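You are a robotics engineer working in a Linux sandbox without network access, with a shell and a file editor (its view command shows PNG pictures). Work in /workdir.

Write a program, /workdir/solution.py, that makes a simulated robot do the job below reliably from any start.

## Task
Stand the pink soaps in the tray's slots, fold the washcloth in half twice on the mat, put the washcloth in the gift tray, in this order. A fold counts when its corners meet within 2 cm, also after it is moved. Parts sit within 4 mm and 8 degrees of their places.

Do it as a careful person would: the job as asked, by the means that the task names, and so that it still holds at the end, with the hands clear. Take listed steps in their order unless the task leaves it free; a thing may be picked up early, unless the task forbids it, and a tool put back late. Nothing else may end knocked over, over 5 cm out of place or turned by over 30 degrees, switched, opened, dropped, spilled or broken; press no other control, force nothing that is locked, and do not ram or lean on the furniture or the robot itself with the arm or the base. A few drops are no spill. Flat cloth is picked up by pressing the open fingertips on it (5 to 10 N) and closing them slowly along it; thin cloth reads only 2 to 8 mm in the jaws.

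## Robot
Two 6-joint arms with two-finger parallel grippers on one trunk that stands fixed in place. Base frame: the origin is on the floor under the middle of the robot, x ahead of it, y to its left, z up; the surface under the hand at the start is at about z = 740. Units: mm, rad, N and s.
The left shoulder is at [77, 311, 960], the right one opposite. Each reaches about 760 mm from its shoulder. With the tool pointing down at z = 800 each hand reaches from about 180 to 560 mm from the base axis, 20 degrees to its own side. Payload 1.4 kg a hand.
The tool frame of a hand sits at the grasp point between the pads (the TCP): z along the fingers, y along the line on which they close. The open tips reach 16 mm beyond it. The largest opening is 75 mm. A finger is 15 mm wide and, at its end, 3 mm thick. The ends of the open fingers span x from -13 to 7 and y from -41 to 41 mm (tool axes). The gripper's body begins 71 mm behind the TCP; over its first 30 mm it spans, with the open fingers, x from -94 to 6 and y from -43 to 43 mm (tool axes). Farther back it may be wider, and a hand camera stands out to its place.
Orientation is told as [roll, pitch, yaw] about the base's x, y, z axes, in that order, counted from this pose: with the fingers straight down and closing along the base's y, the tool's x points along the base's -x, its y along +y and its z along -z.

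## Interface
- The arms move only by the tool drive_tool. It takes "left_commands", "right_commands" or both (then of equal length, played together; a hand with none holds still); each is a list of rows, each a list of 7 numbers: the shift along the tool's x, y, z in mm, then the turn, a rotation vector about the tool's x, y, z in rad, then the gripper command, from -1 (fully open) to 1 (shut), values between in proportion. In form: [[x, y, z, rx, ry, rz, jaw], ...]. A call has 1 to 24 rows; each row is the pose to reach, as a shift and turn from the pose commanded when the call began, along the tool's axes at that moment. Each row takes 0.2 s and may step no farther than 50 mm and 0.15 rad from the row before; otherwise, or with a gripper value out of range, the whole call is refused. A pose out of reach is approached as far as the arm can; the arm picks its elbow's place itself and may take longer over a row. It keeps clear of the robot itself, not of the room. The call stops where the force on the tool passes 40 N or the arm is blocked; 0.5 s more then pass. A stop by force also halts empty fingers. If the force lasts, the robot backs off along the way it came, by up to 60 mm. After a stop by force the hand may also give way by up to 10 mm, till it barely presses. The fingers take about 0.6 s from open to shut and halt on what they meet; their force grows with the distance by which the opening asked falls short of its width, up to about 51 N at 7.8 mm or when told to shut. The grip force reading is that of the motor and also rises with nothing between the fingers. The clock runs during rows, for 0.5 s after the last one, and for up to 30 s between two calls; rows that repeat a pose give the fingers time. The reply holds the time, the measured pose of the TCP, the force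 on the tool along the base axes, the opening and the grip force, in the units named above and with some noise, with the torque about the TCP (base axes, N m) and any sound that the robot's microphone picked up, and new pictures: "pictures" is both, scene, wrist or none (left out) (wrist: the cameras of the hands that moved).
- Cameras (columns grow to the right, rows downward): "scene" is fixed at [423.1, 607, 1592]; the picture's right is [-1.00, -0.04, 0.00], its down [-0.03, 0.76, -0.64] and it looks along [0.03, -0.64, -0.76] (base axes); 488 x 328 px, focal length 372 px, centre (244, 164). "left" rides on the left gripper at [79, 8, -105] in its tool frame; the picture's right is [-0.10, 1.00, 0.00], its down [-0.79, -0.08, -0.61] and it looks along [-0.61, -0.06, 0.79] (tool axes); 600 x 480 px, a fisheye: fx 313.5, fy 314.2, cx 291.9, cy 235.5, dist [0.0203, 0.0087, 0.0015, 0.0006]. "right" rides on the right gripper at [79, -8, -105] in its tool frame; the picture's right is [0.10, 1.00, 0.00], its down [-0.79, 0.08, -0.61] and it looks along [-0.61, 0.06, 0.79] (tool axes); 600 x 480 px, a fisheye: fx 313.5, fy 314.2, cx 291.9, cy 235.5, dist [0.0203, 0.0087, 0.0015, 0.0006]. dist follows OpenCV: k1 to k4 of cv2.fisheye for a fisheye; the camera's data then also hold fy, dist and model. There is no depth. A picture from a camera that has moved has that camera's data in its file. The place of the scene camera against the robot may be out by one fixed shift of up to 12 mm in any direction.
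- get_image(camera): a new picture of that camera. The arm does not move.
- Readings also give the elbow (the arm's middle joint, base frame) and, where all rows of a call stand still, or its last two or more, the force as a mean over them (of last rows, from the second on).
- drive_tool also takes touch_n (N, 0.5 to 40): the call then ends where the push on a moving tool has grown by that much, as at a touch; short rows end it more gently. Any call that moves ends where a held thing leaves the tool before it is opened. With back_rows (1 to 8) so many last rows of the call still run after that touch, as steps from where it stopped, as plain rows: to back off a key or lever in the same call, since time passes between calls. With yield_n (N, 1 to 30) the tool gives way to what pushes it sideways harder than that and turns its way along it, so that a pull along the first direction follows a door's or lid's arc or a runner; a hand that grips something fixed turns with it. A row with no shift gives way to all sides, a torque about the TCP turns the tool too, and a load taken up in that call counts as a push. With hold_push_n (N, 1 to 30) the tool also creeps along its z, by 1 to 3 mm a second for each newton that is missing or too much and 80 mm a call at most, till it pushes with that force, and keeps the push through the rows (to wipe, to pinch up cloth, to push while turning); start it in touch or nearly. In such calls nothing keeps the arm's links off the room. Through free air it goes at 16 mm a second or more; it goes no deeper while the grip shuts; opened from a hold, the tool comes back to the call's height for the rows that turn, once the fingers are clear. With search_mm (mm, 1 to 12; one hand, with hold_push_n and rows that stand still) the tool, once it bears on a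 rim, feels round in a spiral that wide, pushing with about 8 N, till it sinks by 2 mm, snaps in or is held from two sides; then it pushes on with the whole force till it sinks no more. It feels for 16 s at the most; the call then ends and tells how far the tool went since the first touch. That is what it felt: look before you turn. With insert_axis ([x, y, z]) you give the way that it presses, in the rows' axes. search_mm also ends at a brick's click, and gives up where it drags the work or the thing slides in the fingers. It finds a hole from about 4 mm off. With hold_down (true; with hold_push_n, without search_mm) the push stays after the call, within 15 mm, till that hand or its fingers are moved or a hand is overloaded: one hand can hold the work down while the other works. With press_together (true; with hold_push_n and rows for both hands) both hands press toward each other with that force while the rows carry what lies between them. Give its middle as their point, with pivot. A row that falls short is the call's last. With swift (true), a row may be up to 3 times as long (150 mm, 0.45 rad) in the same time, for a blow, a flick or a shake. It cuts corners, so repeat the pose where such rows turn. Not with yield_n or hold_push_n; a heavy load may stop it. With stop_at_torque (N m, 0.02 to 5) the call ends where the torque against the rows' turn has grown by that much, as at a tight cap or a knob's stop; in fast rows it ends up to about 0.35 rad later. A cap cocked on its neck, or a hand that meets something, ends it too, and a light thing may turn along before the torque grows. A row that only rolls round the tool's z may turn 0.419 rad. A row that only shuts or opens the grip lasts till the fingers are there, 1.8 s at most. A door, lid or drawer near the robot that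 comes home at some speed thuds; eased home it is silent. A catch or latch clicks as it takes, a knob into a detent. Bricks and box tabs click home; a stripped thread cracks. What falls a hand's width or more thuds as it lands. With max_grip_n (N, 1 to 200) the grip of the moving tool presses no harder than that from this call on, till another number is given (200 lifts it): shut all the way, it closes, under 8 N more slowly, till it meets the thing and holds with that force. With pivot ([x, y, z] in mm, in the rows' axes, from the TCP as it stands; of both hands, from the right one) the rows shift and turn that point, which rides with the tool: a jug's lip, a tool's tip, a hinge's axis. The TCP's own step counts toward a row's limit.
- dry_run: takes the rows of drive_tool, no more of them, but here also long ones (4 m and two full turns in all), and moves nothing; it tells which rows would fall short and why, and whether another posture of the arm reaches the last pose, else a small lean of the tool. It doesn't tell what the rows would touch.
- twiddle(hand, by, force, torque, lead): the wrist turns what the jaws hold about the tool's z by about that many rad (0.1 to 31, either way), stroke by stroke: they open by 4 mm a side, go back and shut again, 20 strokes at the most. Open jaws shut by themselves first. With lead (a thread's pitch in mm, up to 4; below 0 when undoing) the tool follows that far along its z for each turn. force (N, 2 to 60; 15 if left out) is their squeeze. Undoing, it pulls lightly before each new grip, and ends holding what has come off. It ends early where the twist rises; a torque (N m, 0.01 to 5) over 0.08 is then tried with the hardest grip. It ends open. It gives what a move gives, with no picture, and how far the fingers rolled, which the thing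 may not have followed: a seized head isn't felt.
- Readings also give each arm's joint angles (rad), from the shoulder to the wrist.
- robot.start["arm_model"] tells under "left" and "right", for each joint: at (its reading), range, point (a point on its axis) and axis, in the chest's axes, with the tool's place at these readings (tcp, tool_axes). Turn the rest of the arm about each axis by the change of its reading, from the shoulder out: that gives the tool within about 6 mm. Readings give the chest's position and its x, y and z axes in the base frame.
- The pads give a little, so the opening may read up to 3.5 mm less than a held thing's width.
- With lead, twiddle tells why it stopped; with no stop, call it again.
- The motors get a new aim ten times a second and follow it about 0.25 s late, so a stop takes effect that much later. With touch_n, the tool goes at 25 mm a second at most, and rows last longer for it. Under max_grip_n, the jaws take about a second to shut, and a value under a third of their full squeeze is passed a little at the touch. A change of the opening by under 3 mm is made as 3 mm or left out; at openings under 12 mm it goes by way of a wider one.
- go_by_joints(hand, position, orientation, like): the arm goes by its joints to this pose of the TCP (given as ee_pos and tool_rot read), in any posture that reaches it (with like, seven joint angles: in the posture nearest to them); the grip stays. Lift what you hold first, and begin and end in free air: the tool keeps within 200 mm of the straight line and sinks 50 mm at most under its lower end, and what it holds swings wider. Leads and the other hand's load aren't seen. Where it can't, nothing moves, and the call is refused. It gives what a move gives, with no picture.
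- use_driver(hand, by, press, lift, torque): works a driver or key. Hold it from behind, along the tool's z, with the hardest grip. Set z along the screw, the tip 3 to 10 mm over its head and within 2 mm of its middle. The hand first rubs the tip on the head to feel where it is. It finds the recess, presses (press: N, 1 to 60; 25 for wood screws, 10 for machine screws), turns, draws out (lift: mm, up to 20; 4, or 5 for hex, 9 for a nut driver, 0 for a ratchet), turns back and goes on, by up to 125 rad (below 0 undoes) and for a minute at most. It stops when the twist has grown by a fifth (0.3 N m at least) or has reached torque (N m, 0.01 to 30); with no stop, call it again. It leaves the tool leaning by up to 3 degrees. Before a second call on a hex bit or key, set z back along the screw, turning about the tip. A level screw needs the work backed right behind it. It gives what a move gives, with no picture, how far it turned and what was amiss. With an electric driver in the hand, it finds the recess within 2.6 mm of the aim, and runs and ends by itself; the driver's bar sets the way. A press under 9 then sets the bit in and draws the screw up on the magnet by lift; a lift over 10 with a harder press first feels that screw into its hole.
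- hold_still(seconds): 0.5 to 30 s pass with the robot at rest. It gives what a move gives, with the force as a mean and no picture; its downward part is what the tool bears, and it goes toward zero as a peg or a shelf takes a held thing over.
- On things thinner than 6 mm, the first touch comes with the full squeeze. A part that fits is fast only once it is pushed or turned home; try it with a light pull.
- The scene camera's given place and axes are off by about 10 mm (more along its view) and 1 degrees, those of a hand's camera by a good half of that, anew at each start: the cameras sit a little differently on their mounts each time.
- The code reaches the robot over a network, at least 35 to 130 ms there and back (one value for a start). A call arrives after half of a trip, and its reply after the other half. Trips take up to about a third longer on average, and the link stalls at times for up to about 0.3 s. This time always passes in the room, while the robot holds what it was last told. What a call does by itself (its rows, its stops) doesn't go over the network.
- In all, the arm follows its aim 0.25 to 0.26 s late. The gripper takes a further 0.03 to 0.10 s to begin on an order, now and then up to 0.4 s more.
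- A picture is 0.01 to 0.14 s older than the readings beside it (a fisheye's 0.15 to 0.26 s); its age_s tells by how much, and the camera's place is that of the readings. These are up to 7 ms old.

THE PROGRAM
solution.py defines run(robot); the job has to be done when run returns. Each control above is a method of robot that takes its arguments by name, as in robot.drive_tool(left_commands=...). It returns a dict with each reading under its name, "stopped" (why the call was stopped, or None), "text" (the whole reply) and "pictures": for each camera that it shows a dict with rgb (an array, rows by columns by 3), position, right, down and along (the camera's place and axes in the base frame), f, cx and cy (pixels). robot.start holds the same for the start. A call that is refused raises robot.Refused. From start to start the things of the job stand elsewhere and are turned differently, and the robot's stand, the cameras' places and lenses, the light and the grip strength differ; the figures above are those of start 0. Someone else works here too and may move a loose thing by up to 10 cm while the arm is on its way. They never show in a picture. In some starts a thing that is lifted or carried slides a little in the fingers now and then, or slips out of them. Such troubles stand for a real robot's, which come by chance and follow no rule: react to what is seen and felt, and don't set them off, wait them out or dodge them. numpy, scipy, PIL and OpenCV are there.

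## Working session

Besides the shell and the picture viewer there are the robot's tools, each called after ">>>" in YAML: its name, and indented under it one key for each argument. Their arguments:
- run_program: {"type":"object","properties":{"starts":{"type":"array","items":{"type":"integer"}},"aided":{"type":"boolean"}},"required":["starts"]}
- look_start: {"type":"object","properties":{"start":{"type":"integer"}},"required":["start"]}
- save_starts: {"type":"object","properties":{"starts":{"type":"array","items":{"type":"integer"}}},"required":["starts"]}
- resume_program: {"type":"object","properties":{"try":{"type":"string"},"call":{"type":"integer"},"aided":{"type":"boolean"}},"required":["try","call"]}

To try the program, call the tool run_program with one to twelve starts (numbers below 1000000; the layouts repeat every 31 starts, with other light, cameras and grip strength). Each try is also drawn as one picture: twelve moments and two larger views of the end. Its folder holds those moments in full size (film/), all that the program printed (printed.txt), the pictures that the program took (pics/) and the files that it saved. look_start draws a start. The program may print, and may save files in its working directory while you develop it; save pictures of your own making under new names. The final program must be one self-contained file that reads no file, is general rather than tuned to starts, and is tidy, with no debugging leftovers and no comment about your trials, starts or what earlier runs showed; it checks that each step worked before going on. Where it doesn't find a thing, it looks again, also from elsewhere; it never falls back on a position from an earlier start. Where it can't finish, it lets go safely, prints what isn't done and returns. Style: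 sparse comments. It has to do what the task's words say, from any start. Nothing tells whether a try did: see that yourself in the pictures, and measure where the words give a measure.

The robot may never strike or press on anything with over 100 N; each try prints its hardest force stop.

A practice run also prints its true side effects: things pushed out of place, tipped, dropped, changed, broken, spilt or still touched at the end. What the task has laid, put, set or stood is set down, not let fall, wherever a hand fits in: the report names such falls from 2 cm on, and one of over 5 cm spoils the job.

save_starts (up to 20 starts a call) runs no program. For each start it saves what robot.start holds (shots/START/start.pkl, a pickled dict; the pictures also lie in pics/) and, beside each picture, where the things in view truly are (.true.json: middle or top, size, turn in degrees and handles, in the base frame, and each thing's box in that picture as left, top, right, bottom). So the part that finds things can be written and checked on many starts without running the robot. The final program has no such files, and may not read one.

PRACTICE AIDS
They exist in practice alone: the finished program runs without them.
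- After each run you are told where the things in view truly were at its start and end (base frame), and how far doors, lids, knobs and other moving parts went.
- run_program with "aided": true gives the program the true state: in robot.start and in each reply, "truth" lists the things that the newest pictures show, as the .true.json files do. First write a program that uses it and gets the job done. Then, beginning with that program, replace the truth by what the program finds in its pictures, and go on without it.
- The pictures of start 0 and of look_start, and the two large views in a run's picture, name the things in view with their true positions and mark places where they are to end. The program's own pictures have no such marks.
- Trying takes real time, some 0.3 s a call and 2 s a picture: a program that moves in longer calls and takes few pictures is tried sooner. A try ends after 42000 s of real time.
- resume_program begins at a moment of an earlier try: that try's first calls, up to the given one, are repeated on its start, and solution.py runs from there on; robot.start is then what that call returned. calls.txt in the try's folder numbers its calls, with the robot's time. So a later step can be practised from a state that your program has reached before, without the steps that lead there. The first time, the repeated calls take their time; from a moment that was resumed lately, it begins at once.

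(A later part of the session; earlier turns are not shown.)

View /workdir/out/a.png

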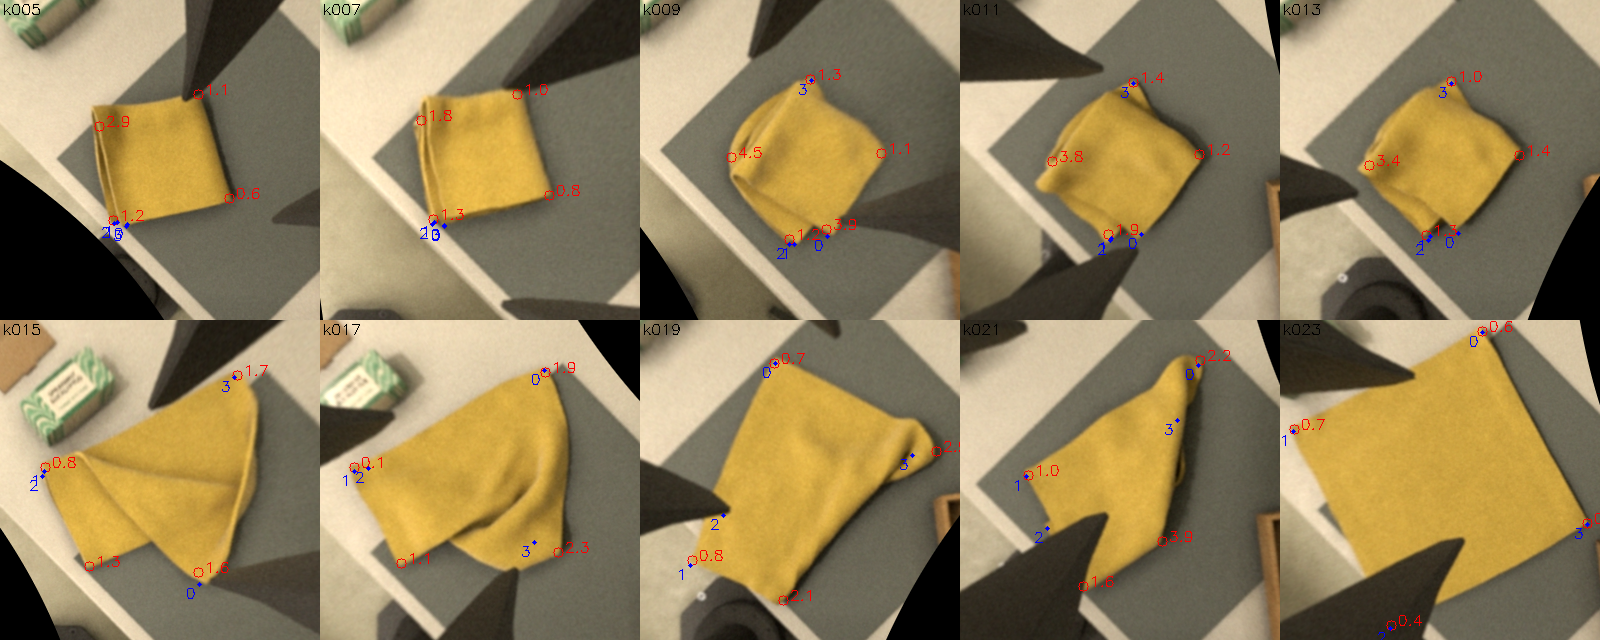

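```bash
cd /workdir && wc -l src/*.py && cat src/h_main.py
```

```text
   206 src/a_geometry.py
   494 src/b_vision.py
   521 src/c_robot.py
   340 src/d_soaps.py
   189 src/e_cloth_sight.py
   207 src/f_cloth_plan.py
   395 src/g_cloth.py
    20 src/h_main.py
  2372 total
# ---------------------------------------------------------------- the job

def run(robot):
    rig = Rig(robot)
    soaps = Soaps(rig)
    cloth = Washcloth(rig, soaps)
    try:
        Survey(rig).run()
        soaps.run()
        note('SOAPS DONE')  #dev
        cloth.run()
        note('CLOTH DONE', cloth_truth(rig))  #dev
        print("Done.")
    except (Trouble, robot.Refused) as trouble:
        note('TROUBLE', trouble)  #dev
        steps = ["standing the soaps in the slots", "folding the washcloth", "laying it in the tray"]
        print("Not done: %s (%s)." % (", ".join(steps[len(soaps.filled) == len(SLOT_YS):]), trouble))
    for step in (soaps.give_up, rig.draw_back, lambda: rig.park(*rig.arms)):
        with contextlib.suppress(Trouble, robot.Refused):
            step()
```

```bash
cd /workdir && cat src/g_cloth.py
```

```text
# ---------------------------------------------------------------- the cloth

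class Washcloth:
    """Spreads the washcloth, folds it twice and lays it in the tray."""

    def __init__(self, rig, soaps):
        self.rig, self.soaps = rig, soaps
        self.random = np.random.default_rng(0)
        self.folds, self.frame, self.floor, self.bottom_corner = 0, None, MAT_Z, None
        self.released, self.surprises, self.restarts = [], 0, 0

    def run(self):
        for _ in range(40):
            try:
                if self.advance():
                    return
                self.surprises = 0
            except Surprise as surprise:
                note('SURPRISE', surprise)  #dev
                self.surprises += 1
                self.rig.draw_back()
        raise Trouble("the washcloth could not be folded neatly")

    def advance(self):
        """Look at the cloth and do the next thing that it needs; True if it needs nothing more."""
        _T['frame'] = self.frame  #dev
        self.soaps.check_tray()
        near = None if self.frame is None else self.frame[:2]
        outline = self.look(near, (190, 150, 105)[self.folds], self.floor + 3 + self.folds * LAYER / 2)
        if self.folds:
            half = (HALF, QUARTER)[self.folds - 1]
            frame, off = outline.folded_frame(self.frame, half, range(self.folds))
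            sound = np.abs(off).max() < 25 and norm(frame[:2] - near) < 45 and self.surprises < 3
            if sound and self.folds == 1 and (aligned := self.align(moved(frame, across=(off[1] - off[3]) / 2))):
                self.fold_again(*aligned)
            elif not sound or self.folds == 1 or self.tidy(frame) > self.allowed_spread():
                self.unfold(frame, half, outline)
            elif self.floor == MAT_Z:
                self.stow(frame, outline)
            elif self.lies_in_tray(outline):
                return True
            else:
                self.unfold(frame, half, outline)
        else:
            flat = None if self.frame is None or self.surprises > 2 else outline.flat_frame(self.frame)
            if flat is None or not self.fold(flat, outline):
                self.spread(outline)
        return False

    def allowed_spread(self):
        return min(18 + 0.5 * self.restarts, 19.5)

    def lies_in_tray(self, outline):
        local = to_local(self.soaps.tray, at_height(outline.contour, self.floor))
        return box_distance(local[:, 0] - BED_X, local[:, 1], BED_HALF).max() < 8

    def spread(self, outline):
        """Lay the cloth out by two corners; where no two promise well, draw it out by one."""
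        corners = [(place, inward, doubt + 0.8 * sum(norm(held - place[:2]) < 70 for held in self.released)) for place, inward, doubt in outline.corners()
                   if to_local(self.rig.mat, place)[0] > BENCH_FRONT + 4]
        pairs = sorted(((a[2] + b[2], [a, b]) for a, b in itertools.combinations(corners, 2) if 110 < norm(a[0] - b[0]) < 295), key=lambda pair: pair[0])
        plans, (frames, costs) = [], self.flat_places()
        for doubt, pair in pairs[:5]:
            if doubt < 5 and not any(cost < doubt for cost, _ in plans):
                plan = self.plan_spreading(pair, outline, frames, costs - costs[0])
                plans += [(doubt + 0.3 * plan[0], plan)] if plan else []
        if plans:
            plan = min(plans, key=lambda plan: plan[0])[1]
        else:
            plan = next(filter(None, (self.plan_dragging(CORNER_GRIP, corner, outline, frames[0, :2], 200) for corner in sorted(corners, key=lambda corner: corner[2]))), None)
        if plan is None:
            raise Surprise("the washcloth has no corner that a hand can take")
        note('SPREAD' if plans else 'DRAG', [r[0, :2] for r in plan[2].values()])  #dev
        self.handle(CORNER_GRIP, plan[2], outline)
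        self.frame, self.released = plan[1][:4], self.released[-4:] + [rows[-1, :2] for rows in plan[2].values()]

    def unfold(self, frame, half, outline):
        """Take the top layer of the folded cloth by its corner and draw it out on the mat."""
        if _T.get('no redo'): raise Trouble('would unfold')  #dev
        corner = spots(frame, 8 - half, self.floor + (2 * self.folds - 1) * LAYER - 4), frame[2] + frame[3] * np.pi / 4, 0
        plan = self.plan_dragging(TOP_GRIP, corner, outline, self.flat_places()[0][0, :2], 260)
        self.folds, self.floor, self.released, self.restarts = 0, MAT_Z, [], self.restarts + 1
        if plan is None:
            raise Surprise("the folded washcloth is out of reach")
        note('UNFOLD')  #dev
        self.handle(TOP_GRIP, plan[2], outline)
        self.frame = plan[1][:4]

    def fold(self, flat, outline):
        """Fold the flat cloth along its middle; False if the hands can't get at it."""
        _T['frame'] = flat; note('FLAT', cloth_truth(self.rig))  #dev
        plan = self.plan_first_fold(flat)
        if plan:
            _T['frame'] = plan[1][4:8]; note('FOLD 1', plan[1][8], cloth_truth(self.rig))  #dev
            self.handle(EDGE_GRIP, plan[2], outline)
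            self.folds, self.frame = 1, moved(plan[1][:4], hand=plan[1][8])
        return bool(plan)

    def close_view(self, frame, corner, z, slant=0.0):
        """A view of a corner of the cloth from above, or slanting from the side that faces the frame's -x."""
        place, reach = spots(frame, corner, z), 48 if slant else 75
        around = spots(frame, corner + np.sign(corner) * [[18, 18], [15, -reach], [-reach, 15], [-45, -reach], [-reach, -45]], z)
        view = self.rig.look_from(self.nearer_arm(place), place, unit(at_height(-slant * direction(frame[2]), 1)), around)
        keep_views('corner', [view], frame, corner, z, true_corners(self.rig))  #dev
        return view

    def corners_at(self, quarter):
        """Where in its frame the corners of the twice folded cloth are: the top one, the bottom one and those that stand out the most."""
        z, corner = self.floor + 3 * LAYER, -QUARTER
        view = self.close_view(quarter, corner, z)
        top, (side, end) = corner_layers(view, quarter, corner, z)[0], (edge_end(view, quarter, corner, z - LAYER, k) for k in (0, 1))
        bottom = in_frame(quarter, self.bottom_corner) if self.floor == MAT_Z else (side + end) / 2 + [0, END_LEDGE / 2]
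        note('  seen', *[np.round(c, 1) for c in (top, bottom, side, end)], true_near(self.rig, quarter, corner))  #dev
        return np.array([top, bottom, side, end])

    def layers(self, half):
        """Where in the frame of the once folded cloth the corners of its top layer are, and those of the bottom one."""
        z, tops, bottoms = MAT_Z + 1.5 * LAYER, [], []
        for corner in HALF * [[-1, 1], [-1, -1]]:
            view = self.close_view(half, corner, z)
            top, bottom = corner_layers(view, half, corner, z)
            side_ledge, end_ledge = (bottom - top) * np.sign(corner)
            if side_ledge < 2.5 and end_ledge > 5:
                bottom[0] = edge_end(view, half, corner, z - LAYER, 1)[0]
            elif side_ledge < 2.5:
                bottom[0] = edge_end(self.close_view(half, corner, MAT_Z + 2, 1.0), half, corner, MAT_Z + 2, 0)[0]
            note('  seen', top.round(1), bottom.round(1), 'ledges %.1f %.1f' % (side_ledge, end_ledge), true_near(self.rig, half, corner))  #dev
            tops.append(top)
            bottoms.append(bottom)
        tops, bottoms = np.array(tops), np.array(bottoms)
        bottoms[:, 1] = tops[:, 1] + (bottoms - tops)[:, 1].sum()
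        self.bottom_corner = spots(half, [bottoms[1, 0], bottoms[:, 1].mean() - CLOTH_HALF], MAT_Z)[:2]
        return tops, bottoms

    def align(self, half):
        """Stroke the top layer into the place that it needs for the second fold.

        Gives the cloth's frame and how much farther than usual its end has to be carried; None if it stays askew.
        """
        _T['frame'] = half; note('HALF', half, cloth_truth(self.rig))  #dev
        for strokes_left in range(4, -1, -1):
            top, bottom = self.layers(half)
            misses = bottom + [SIDE_LEDGE, -END_LEDGE] - top
            lengthwise, sidewise = misses[0, 1], misses[:, 0]
            if abs(lengthwise) < 3.5 and np.abs(sidewise).max() < 8 or np.abs(misses).max() > 32 or not strokes_left:
                break
            end = int(lengthwise < 0) if abs(lengthwise) > 3.5 else np.abs(sidewise).argmax()
            shift = np.array([min(sidewise[end], 0) if abs(lengthwise) > 3.5 else sidewise[end], lengthwise])
            places = np.linspace([-20, 92 - 184 * end], [-20, 0], 24)
            on_mat = np.abs(to_local(self.rig.mat, spots(half, places, MAT_Z))[:, :2]).max(1) < MAT_HALF - 35
            self.stroke(half, places[on_mat.argmax()], 1.15 * shift + 3 * unit(shift), MAT_Z + 2 * LAYER)
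        if abs(lengthwise) > 7 or np.abs(sidewise).max() > 12:
            return None
        edge = (top + bottom)[:, 0] / 2
        frame = moved(half, edge.mean() + HALF[0], bottom[0, 1] - HALF[1], (edge[1] - edge[0]) / (2 * CLOTH_HALF))
        return frame, lengthwise

    def fold_again(self, half, farther):
        plan = best_plan(self.rig, self.rig.arms, self.finishing_costs(half[None]).ravel(), lambda arm: [second_fold(arm, half, farther)], self.things())
        if plan is None:
            raise Surprise("the folded washcloth is out of reach")
        _T['frame'] = half; note('FOLD 2', half, farther, cloth_truth(self.rig))  #dev
        self.handle(END_GRIP, plan[2], None)
        self.folds, self.frame = 2, moved(half, across=-CLOTH_HALF / 2)

    def tidy(self, quarter):
        """Stroke the top layer of the twice folded cloth toward the corners under it; how far apart the corners are then."""
        _T['frame'] = quarter; note('QUARTER' if self.floor == MAT_Z else 'IN TRAY', quarter, cloth_truth(self.rig))  #dev
        for strokes_left in range(3, -1, -1):
            corners = self.corners_at(quarter)
            spread = norm(corners - corners[:, None]).max()
            shift = np.array([corners[1:3, 0].mean(), corners[1, 1]]) - corners[0]
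            note('  spread %.1f' % spread)  #dev
            if spread < (14 if self.floor == MAT_Z else 16) or not 4 < norm(shift) < 35 or not strokes_left:
                return spread
            self.stroke(quarter, 10 * unit(shift) - 20, shift + 2 * unit(shift), self.floor + 3.5 * LAYER)

    def stow(self, quarter, outline):
        self.soaps.inspect_tray()
        arm, (beds, askew) = self.rig.right, self.beds(quarter[3])
        costs = into_tray(arm, quarter, beds, self.bed_z()).cost() + askew
        plan = best_plan(self.rig, beds, costs, lambda bed: [into_tray(arm, quarter, bed, self.bed_z())], self.things())
        if plan is None:
            raise Surprise("the folded washcloth can't be brought to the tray")
        _T['frame'] = quarter; note('STOW', cloth_truth(self.rig))  #dev
        self.handle(STACK_GRIP, plan[2], outline)
        self.frame, self.floor = plan[1], self.bed_z()

    def things(self):
        tray = self.soaps.tray
        walls = [((x, 0), (3, TRAY_HALF[1])) for x in (-127, 59)] + [((0, y), (TRAY_HALF[0], 3)) for y in (-101, 101)] + [((93, 0), (37, TRAY_HALF[1]))]
        boxes = [Box(compose(tray, (np.array([*middle, TRAY_HEIGHT / 2]), np.eye(3))), [*half, TRAY_HEIGHT / 2]) for middle, half in walls]
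        return boxes + self.soaps.heaps[1:] + [Box(slot_pose(tray, i), SOAP_HALF) for i in self.soaps.filled]

    def nearer_arm(self, place):
        """The arm to look at a place with; the other one makes way."""
        arm = min(self.rig.arms, key=lambda arm: norm(place[:2] - arm_base(arm.side)[:2]) - 60 * (arm is self.rig.right))
        self.rig.park(self.rig.other(arm))
        return arm

    def look(self, near, radius, z):
        """The cloth's outline; it is sought within a radius of a place, then wherever it seems to be."""
        rig = self.rig
        for attempt in range(4):
            if near is None or attempt == 2:
                rig.park(*rig.arms)
                near = Outline([rig.scene_view()], rig.mat[0], z).centre
            views = rig.look(self.nearer_arm(near), at_height(near, z), 170 + radius, 3, radius)
            outline = Outline(views, near, z)
            keep_views('cloth', views, near, z, truth('washcloth'), rig.mat, self.soaps.tray)  #dev
            note('look', outline.centre, int(outline.area), outline.whole, np.array([c[2] for c in outline.corners()][:5]), cloth_truth(rig))  #dev
            snap_outline(outline, views)  #dev
            if outline.whole:
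                break
            near, radius = outline.centre, min(radius + 40, 220)
        return outline

    def places(self, half, elbow_room, reach, step=20):
        """Frames on and about the mat in which a rectangle has room; how cramped it is in each, and how far off the mat."""
        rig, span = self.rig, np.arange(-reach, reach + 1, step)
        x, y, turn = np.array(list(itertools.product(span, span, np.arange(24) * np.pi / 12))).T
        frames = np.c_[to_world(rig.mat, np.c_[x, y, 0 * x])[:, :2], turn + heading(rig.mat[1][:, 0]), np.ones(len(x))]
        x, y, _ = np.moveaxis(to_local(rig.mat, placed(frames, rim(half, 300, 0)[0])[..., :3]), -1, 0)
        off_mat = np.maximum(np.maximum(np.abs(x), np.abs(y)) - MAT_HALF, 0).max(-1)
        points = placed(frames, np.vstack([rim(half + elbow_room, 30, 0)[0], np.zeros(4)]), MAT_Z + 8)[..., :3]
        gaps = [thing.gap(points).min(-1) for thing in [tray_box(self.soaps.tray)] + self.soaps.heaps[1:]]
        room = np.min(gaps + [x.min(-1) - BENCH_FRONT + 5, y.min(-1) - BENCH_RIGHT], axis=0)
        return frames[room > 5], np.maximum(25 - room[room > 5], 0) / 12, off_mat[room > 5]

    def flat_places(self):
        """The best frames to lay the cloth out in for the first fold, and their costs."""
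        frames, cramped, off_mat = self.places(FLAT, np.array([15, 20]), 160)
        frames, costs = cheapest(1200, frames, cramped + off_mat / 50)
        frames, costs = np.vstack([frames, moved(frames, hand=-1)]), np.tile(costs, 2)
        return cheapest(300, frames, costs + joint_cost([first_fold(arm, frames, frames) for arm in self.rig.arms]))

    def plan_spreading(self, corners, outline, frames, costs):
        """Lay the cloth out by two corners in one of some frames."""
        def tasks(flat, order):
            pair = corners[::order]
            hand = np.sign(wrap(heading(outline.centre - pair[1][0][:2]) - heading(pair[0][0] - pair[1][0])))
            return [spreading(arm, corner, flat, hand) for arm, corner in zip(self.rig.arms, pair)]

        options, totals = [], []
        for order in (1, -1):
            edge = heading(order * (corners[0][0] - corners[1][0]))
            swing = np.abs(wrap(edge - frames[:, 2] - frames[:, 3] * np.pi / 2))
            options.append(np.c_[frames, np.full(len(frames), order)])
            totals.append(costs + joint_cost(tasks(frames, order)) + np.where(swing < 2, 0.2 * swing, np.inf))
        return best_plan(self.rig, np.vstack(options), np.concatenate(totals), lambda o: tasks(o[:4], int(o[4])), self.things())

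    def plan_dragging(self, grip, corner, outline, goal, lift):
        """Draw the cloth by one corner till it lies about a goal."""
        frames, cramped, _ = self.places(np.array([150, 90]), 15, 160)
        away = np.abs(wrap(frames[:, 2] - heading(corner[0][:2] - outline.centre)))
        frames, costs = cheapest(300, frames, cramped + norm(frames[:, :2] - goal) / 40 + 0.6 * away + self.random.uniform(0, 0.5, len(frames)))
        options = np.vstack([np.c_[frames, np.full(len(frames), i)] for i in (0, 1)])
        costs = np.concatenate([costs + dragging(arm, grip, corner, frames, lift).cost() for arm in self.rig.arms])
        return best_plan(self.rig, options, costs, lambda o: [dragging(self.rig.arms[int(o[4])], grip, corner, o[:4], lift)], self.things())

    def beds(self, hand):
        """The frames in which the folded cloth fits into the tray."""
        tray = self.soaps.tray
        centre = to_world(tray, [BED_X, 0, 0])[:2]
        askew = np.tile([0, -0.12, 0.12], 4)
        turns = heading(tray[1][:, 0]) + np.repeat(np.arange(4), 3) * np.pi / 2 + askew
        return np.array([[*centre, turn, hand] for turn in turns]), 4 * np.abs(askew)

    def bed_z(self):
        return self.soaps.tray[0][2] + TRAY_FLOOR

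    def finishing_costs(self, halves):
        """What it costs to make the second fold in these frames with each arm, and to put the cloth in the tray."""
        rig, costs = self.rig, np.zeros(len(halves))
        for hand in (-1, 1):
            some = halves[:, 3] == hand
            if some.any():
                beds, askew = self.beds(hand)
                quarters = moved(halves[some], across=-CLOTH_HALF / 2)
                task = into_tray(rig.right, quarters[:, None], beds, self.bed_z())
                costs[some] = (task.cost() + askew + 6 * STACK_GRIP.snag(rig.mat, task.start)).min(-1)
        tasks = [second_fold(arm, halves) for arm in rig.arms]
        return np.array([costs + task.cost() + 7 * END_GRIP.snag(rig.mat, task.start) for task in tasks])

    def plan_first_fold(self, middle):
        """The options are the frame to lay the cloth in, the one to take it in and the end to carry afterwards."""
        def tasks(half, flat):
            return [first_fold(arm, flat, half) for arm in self.rig.arms]

        frames, cramped, off_mat = self.places(HALF, np.array([10, 30]), 120, 13)
        frames, costs = cheapest(1500, frames, cramped + (off_mat / 25) ** 1.5 + norm(frames[:, :2] - middle[:2]) / 300)
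        finish = {hand: self.finishing_costs(moved(frames, hand=hand)).min(0) for hand in (1, -1)}
        options, totals = [], []
        for turn, hand in itertools.product((0, np.pi), (1, -1)):
            flat, halves = moved(middle, turn=turn, hand=hand * middle[3]), moved(frames, hand=hand)
            swing = np.abs(wrap(halves[:, 2] - flat[2]))
            cost = costs + joint_cost(tasks(halves, flat)) + np.where(swing < 1, 0.5 * swing, np.inf)
            for end in (1, -1):
                options.append(np.c_[halves, np.tile([*flat, end], (len(halves), 1))])
                totals.append(cost + finish[hand * end])
        return best_plan(self.rig, np.vstack(options), np.concatenate(totals), lambda o: tasks(o[:4], o[4:8]), self.things())

    def press(self, grip, routes, outline):
        """Press the open fingers on the cloth at the start of their routes; how far off the hands were aimed for that."""
        rig, arms = self.rig, list(routes)
        offsets = {arm: np.zeros(3) for arm in arms}

        def poses(height):
            return {arm: shifted(fingers_at(grip.opened(routes[arm][0], grip.opening)), offsets[arm] + height * UP) for arm in arms}

        rig.park(*[arm for arm in rig.arms if arm not in routes])
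        rig.swing({arm: arm.joints(pose) for arm, pose in poses(70).items()}, {arm: grip.opening for arm in arms})
        if outline and not all(outline.agrees_with(rig.view(arm)) for arm in arms):
            raise Surprise("the washcloth is no longer where it was")
        for attempt in range(3):
            rig.settle(poses(10 + LAYER * grip.layers), min(grip.tolerance, 3))
            rig.follow({arm: [pose] for arm, pose in poses(2).items()}, 12)
            rig.stay(arms, 2, pushes={arm: -grip.force * UP for arm in arms}, max_grip_n=200)
            slides = {arm: grip.slide(arm, routes[arm][0]) for arm in arms}
            note('pressed', *[np.r_[slides[arm][:2], arm.tip[2] - MAT_Z, arm.force[2]].round(1) for arm in arms])  #dev
            if attempt == 2 or max(map(norm, slides.values())) < grip.tolerance:
                break
            rig.follow({arm: [pose] for arm, pose in poses(8 + LAYER * grip.layers).items()}, 12, pushes={arm: np.zeros(3) for arm in arms})
            offsets = {arm: offsets[arm] - (0.9, 0.6)[attempt] * slides[arm] for arm in arms}
        return offsets

    def shut(self, grip, routes, offsets):
        """Shut the pressed fingers. In a sweep the hands lean into it and go ahead of the jaws, so that the inner fingers stay put."""
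        rig, arms = self.rig, list(routes)
        width = grip.opening
        for _ in range(4):
            widths = np.r_[width, np.arange(width, 12, -7.0), 0, 0]
            paths = {arm: [arm.joints(shifted(fingers_at(grip.opened(routes[arm][0], w)), offsets[arm]), arm.way[0]) for w in np.r_[width, widths[2:], 0]] for arm in arms}
            pushes = {arm: [-grip.force * at_height(grip.bracing * direction(grip.outward(routes[arm][0])), 1)] * len(widths) for arm in arms}
            if rig.play(paths, {arm: widths for arm in arms}, pushes):
                break
            note('  widths', *[arm.width for arm in arms])  #dev
            width = min(arm.width for arm in arms)
        note('shut', *[(arm.width, grip.slide(arm, routes[arm][0])[:2]) for arm in arms], cloth_truth(rig))  #dev
        jammed = [arm for arm in arms if arm.width > 8 + 4 * grip.layers]
        if jammed:
            rig.follow({arm: [shifted(arm.target, 6 * UP)] * 3 for arm in jammed}, 3, pushes={arm: np.zeros(3) for arm in jammed})
            note('JAMMED', *[arm.width for arm in arms])  #dev
        if min(arm.width for arm in arms) < 1.8:
            self.let_go(grip, {arm: rows[:1] for arm, rows in routes.items()})
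            raise Surprise("the fingers missed the washcloth")

    def stroke(self, frame, place, shift, z):
        """Draw the top layer along with the fingertips, by a shift through a place in a frame."""
        rig = self.rig
        closings = heading(shift) + np.arange(4) * np.pi / 4
        stops = np.array([placed(frame, [[*(place + share * shift), 0, closing] for share in (-0.5, 0.5)], z - 4) for closing in closings])
        tasks = [Task(arm, STROKE, own[:1], own[1:]) for arm in rig.arms for own in stops]
        costs = [task.cost() + norm(task.start[:2] - arm_base(task.arm.side)[:2]) / 500 for task in tasks]
        plan = best_plan(rig, tasks, costs, lambda task: [task], self.things())
        if plan is None:
            raise Surprise("the folded washcloth is out of reach")
        arm, routes = plan[1].arm, plan[2]
        self.press(STROKE, routes, None)
        along = unit(routes[arm][1, :3] - routes[arm][0, :3])
        goal = arm.tip + norm(shift) * along
        for gain in (1.0, 0.8, 0.6, 0.6):
            if (goal - arm.tip) @ along > 1.5:
                rig.follow({arm: [shifted(arm.target, gain * at_height(goal - arm.tip, 0))]}, 6)
        note('stroked', place.round(), shift.round(), 'short', in_frame(frame, goal[:2]) - in_frame(frame, arm.tip[:2]), 'z', arm.tip[2] - MAT_Z, arm.force, cloth_truth(rig))  #dev
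        rig.follow({arm: [shifted(arm.pose, 70 * UP)]}, 15, pushes={arm: np.zeros(3)})

    def lead(self, routes, step=20.0):
        """Follow the routes to their ends, whether or not the cloth keeps up."""
        rig = self.rig
        rig.stay(list(routes), 1, pushes={arm: np.zeros(3) for arm in routes})
        ahead = {arm: in_between(rows, 3)[1:] for arm, rows in routes.items()}
        for _ in range(4):
            if rig.follow({arm: zip(*fingers_at(rows)) for arm, rows in ahead.items()}, step):
                break
            reached = np.argmin(sum(norm(rows[:, :3] - arm.tip) for arm, rows in ahead.items()))
            ahead = {arm: rows[min(reached + 1, len(rows) - 1):] for arm, rows in ahead.items()}
        note('led', *[(arm.width, arm.tip - routes[arm][-1, :3]) for arm in routes], cloth_truth(rig))  #dev

    def let_go(self, grip, routes):
        """Open the fingers at the ends of their routes; an inner finger that stands on the cloth doesn't drag it."""
        rig, arms = self.rig, list(routes)
        if grip is STACK_GRIP:
            widths = np.linspace(14, grip.release, 6)
            paths = {arm: [arm.joints(fingers_at(grip.opened(rows[-1], width)), arm.way[0]) for width in np.r_[widths, grip.release]] for arm, rows in routes.items()}
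            rig.play(paths, {arm: np.r_[0, widths] for arm in arms})
        rig.stay(arms, 3, {arm: [grip.release] * 3 for arm in arms}, {arm: np.zeros(3) for arm in arms})
        rig.follow({arm: [shifted(arm.target, 70 * UP)] for arm in arms})

    def handle(self, grip, routes, outline):
        self.shut(grip, routes, self.press(grip, routes, outline))
        self.lead(routes)
        self.let_go(grip, routes)
```

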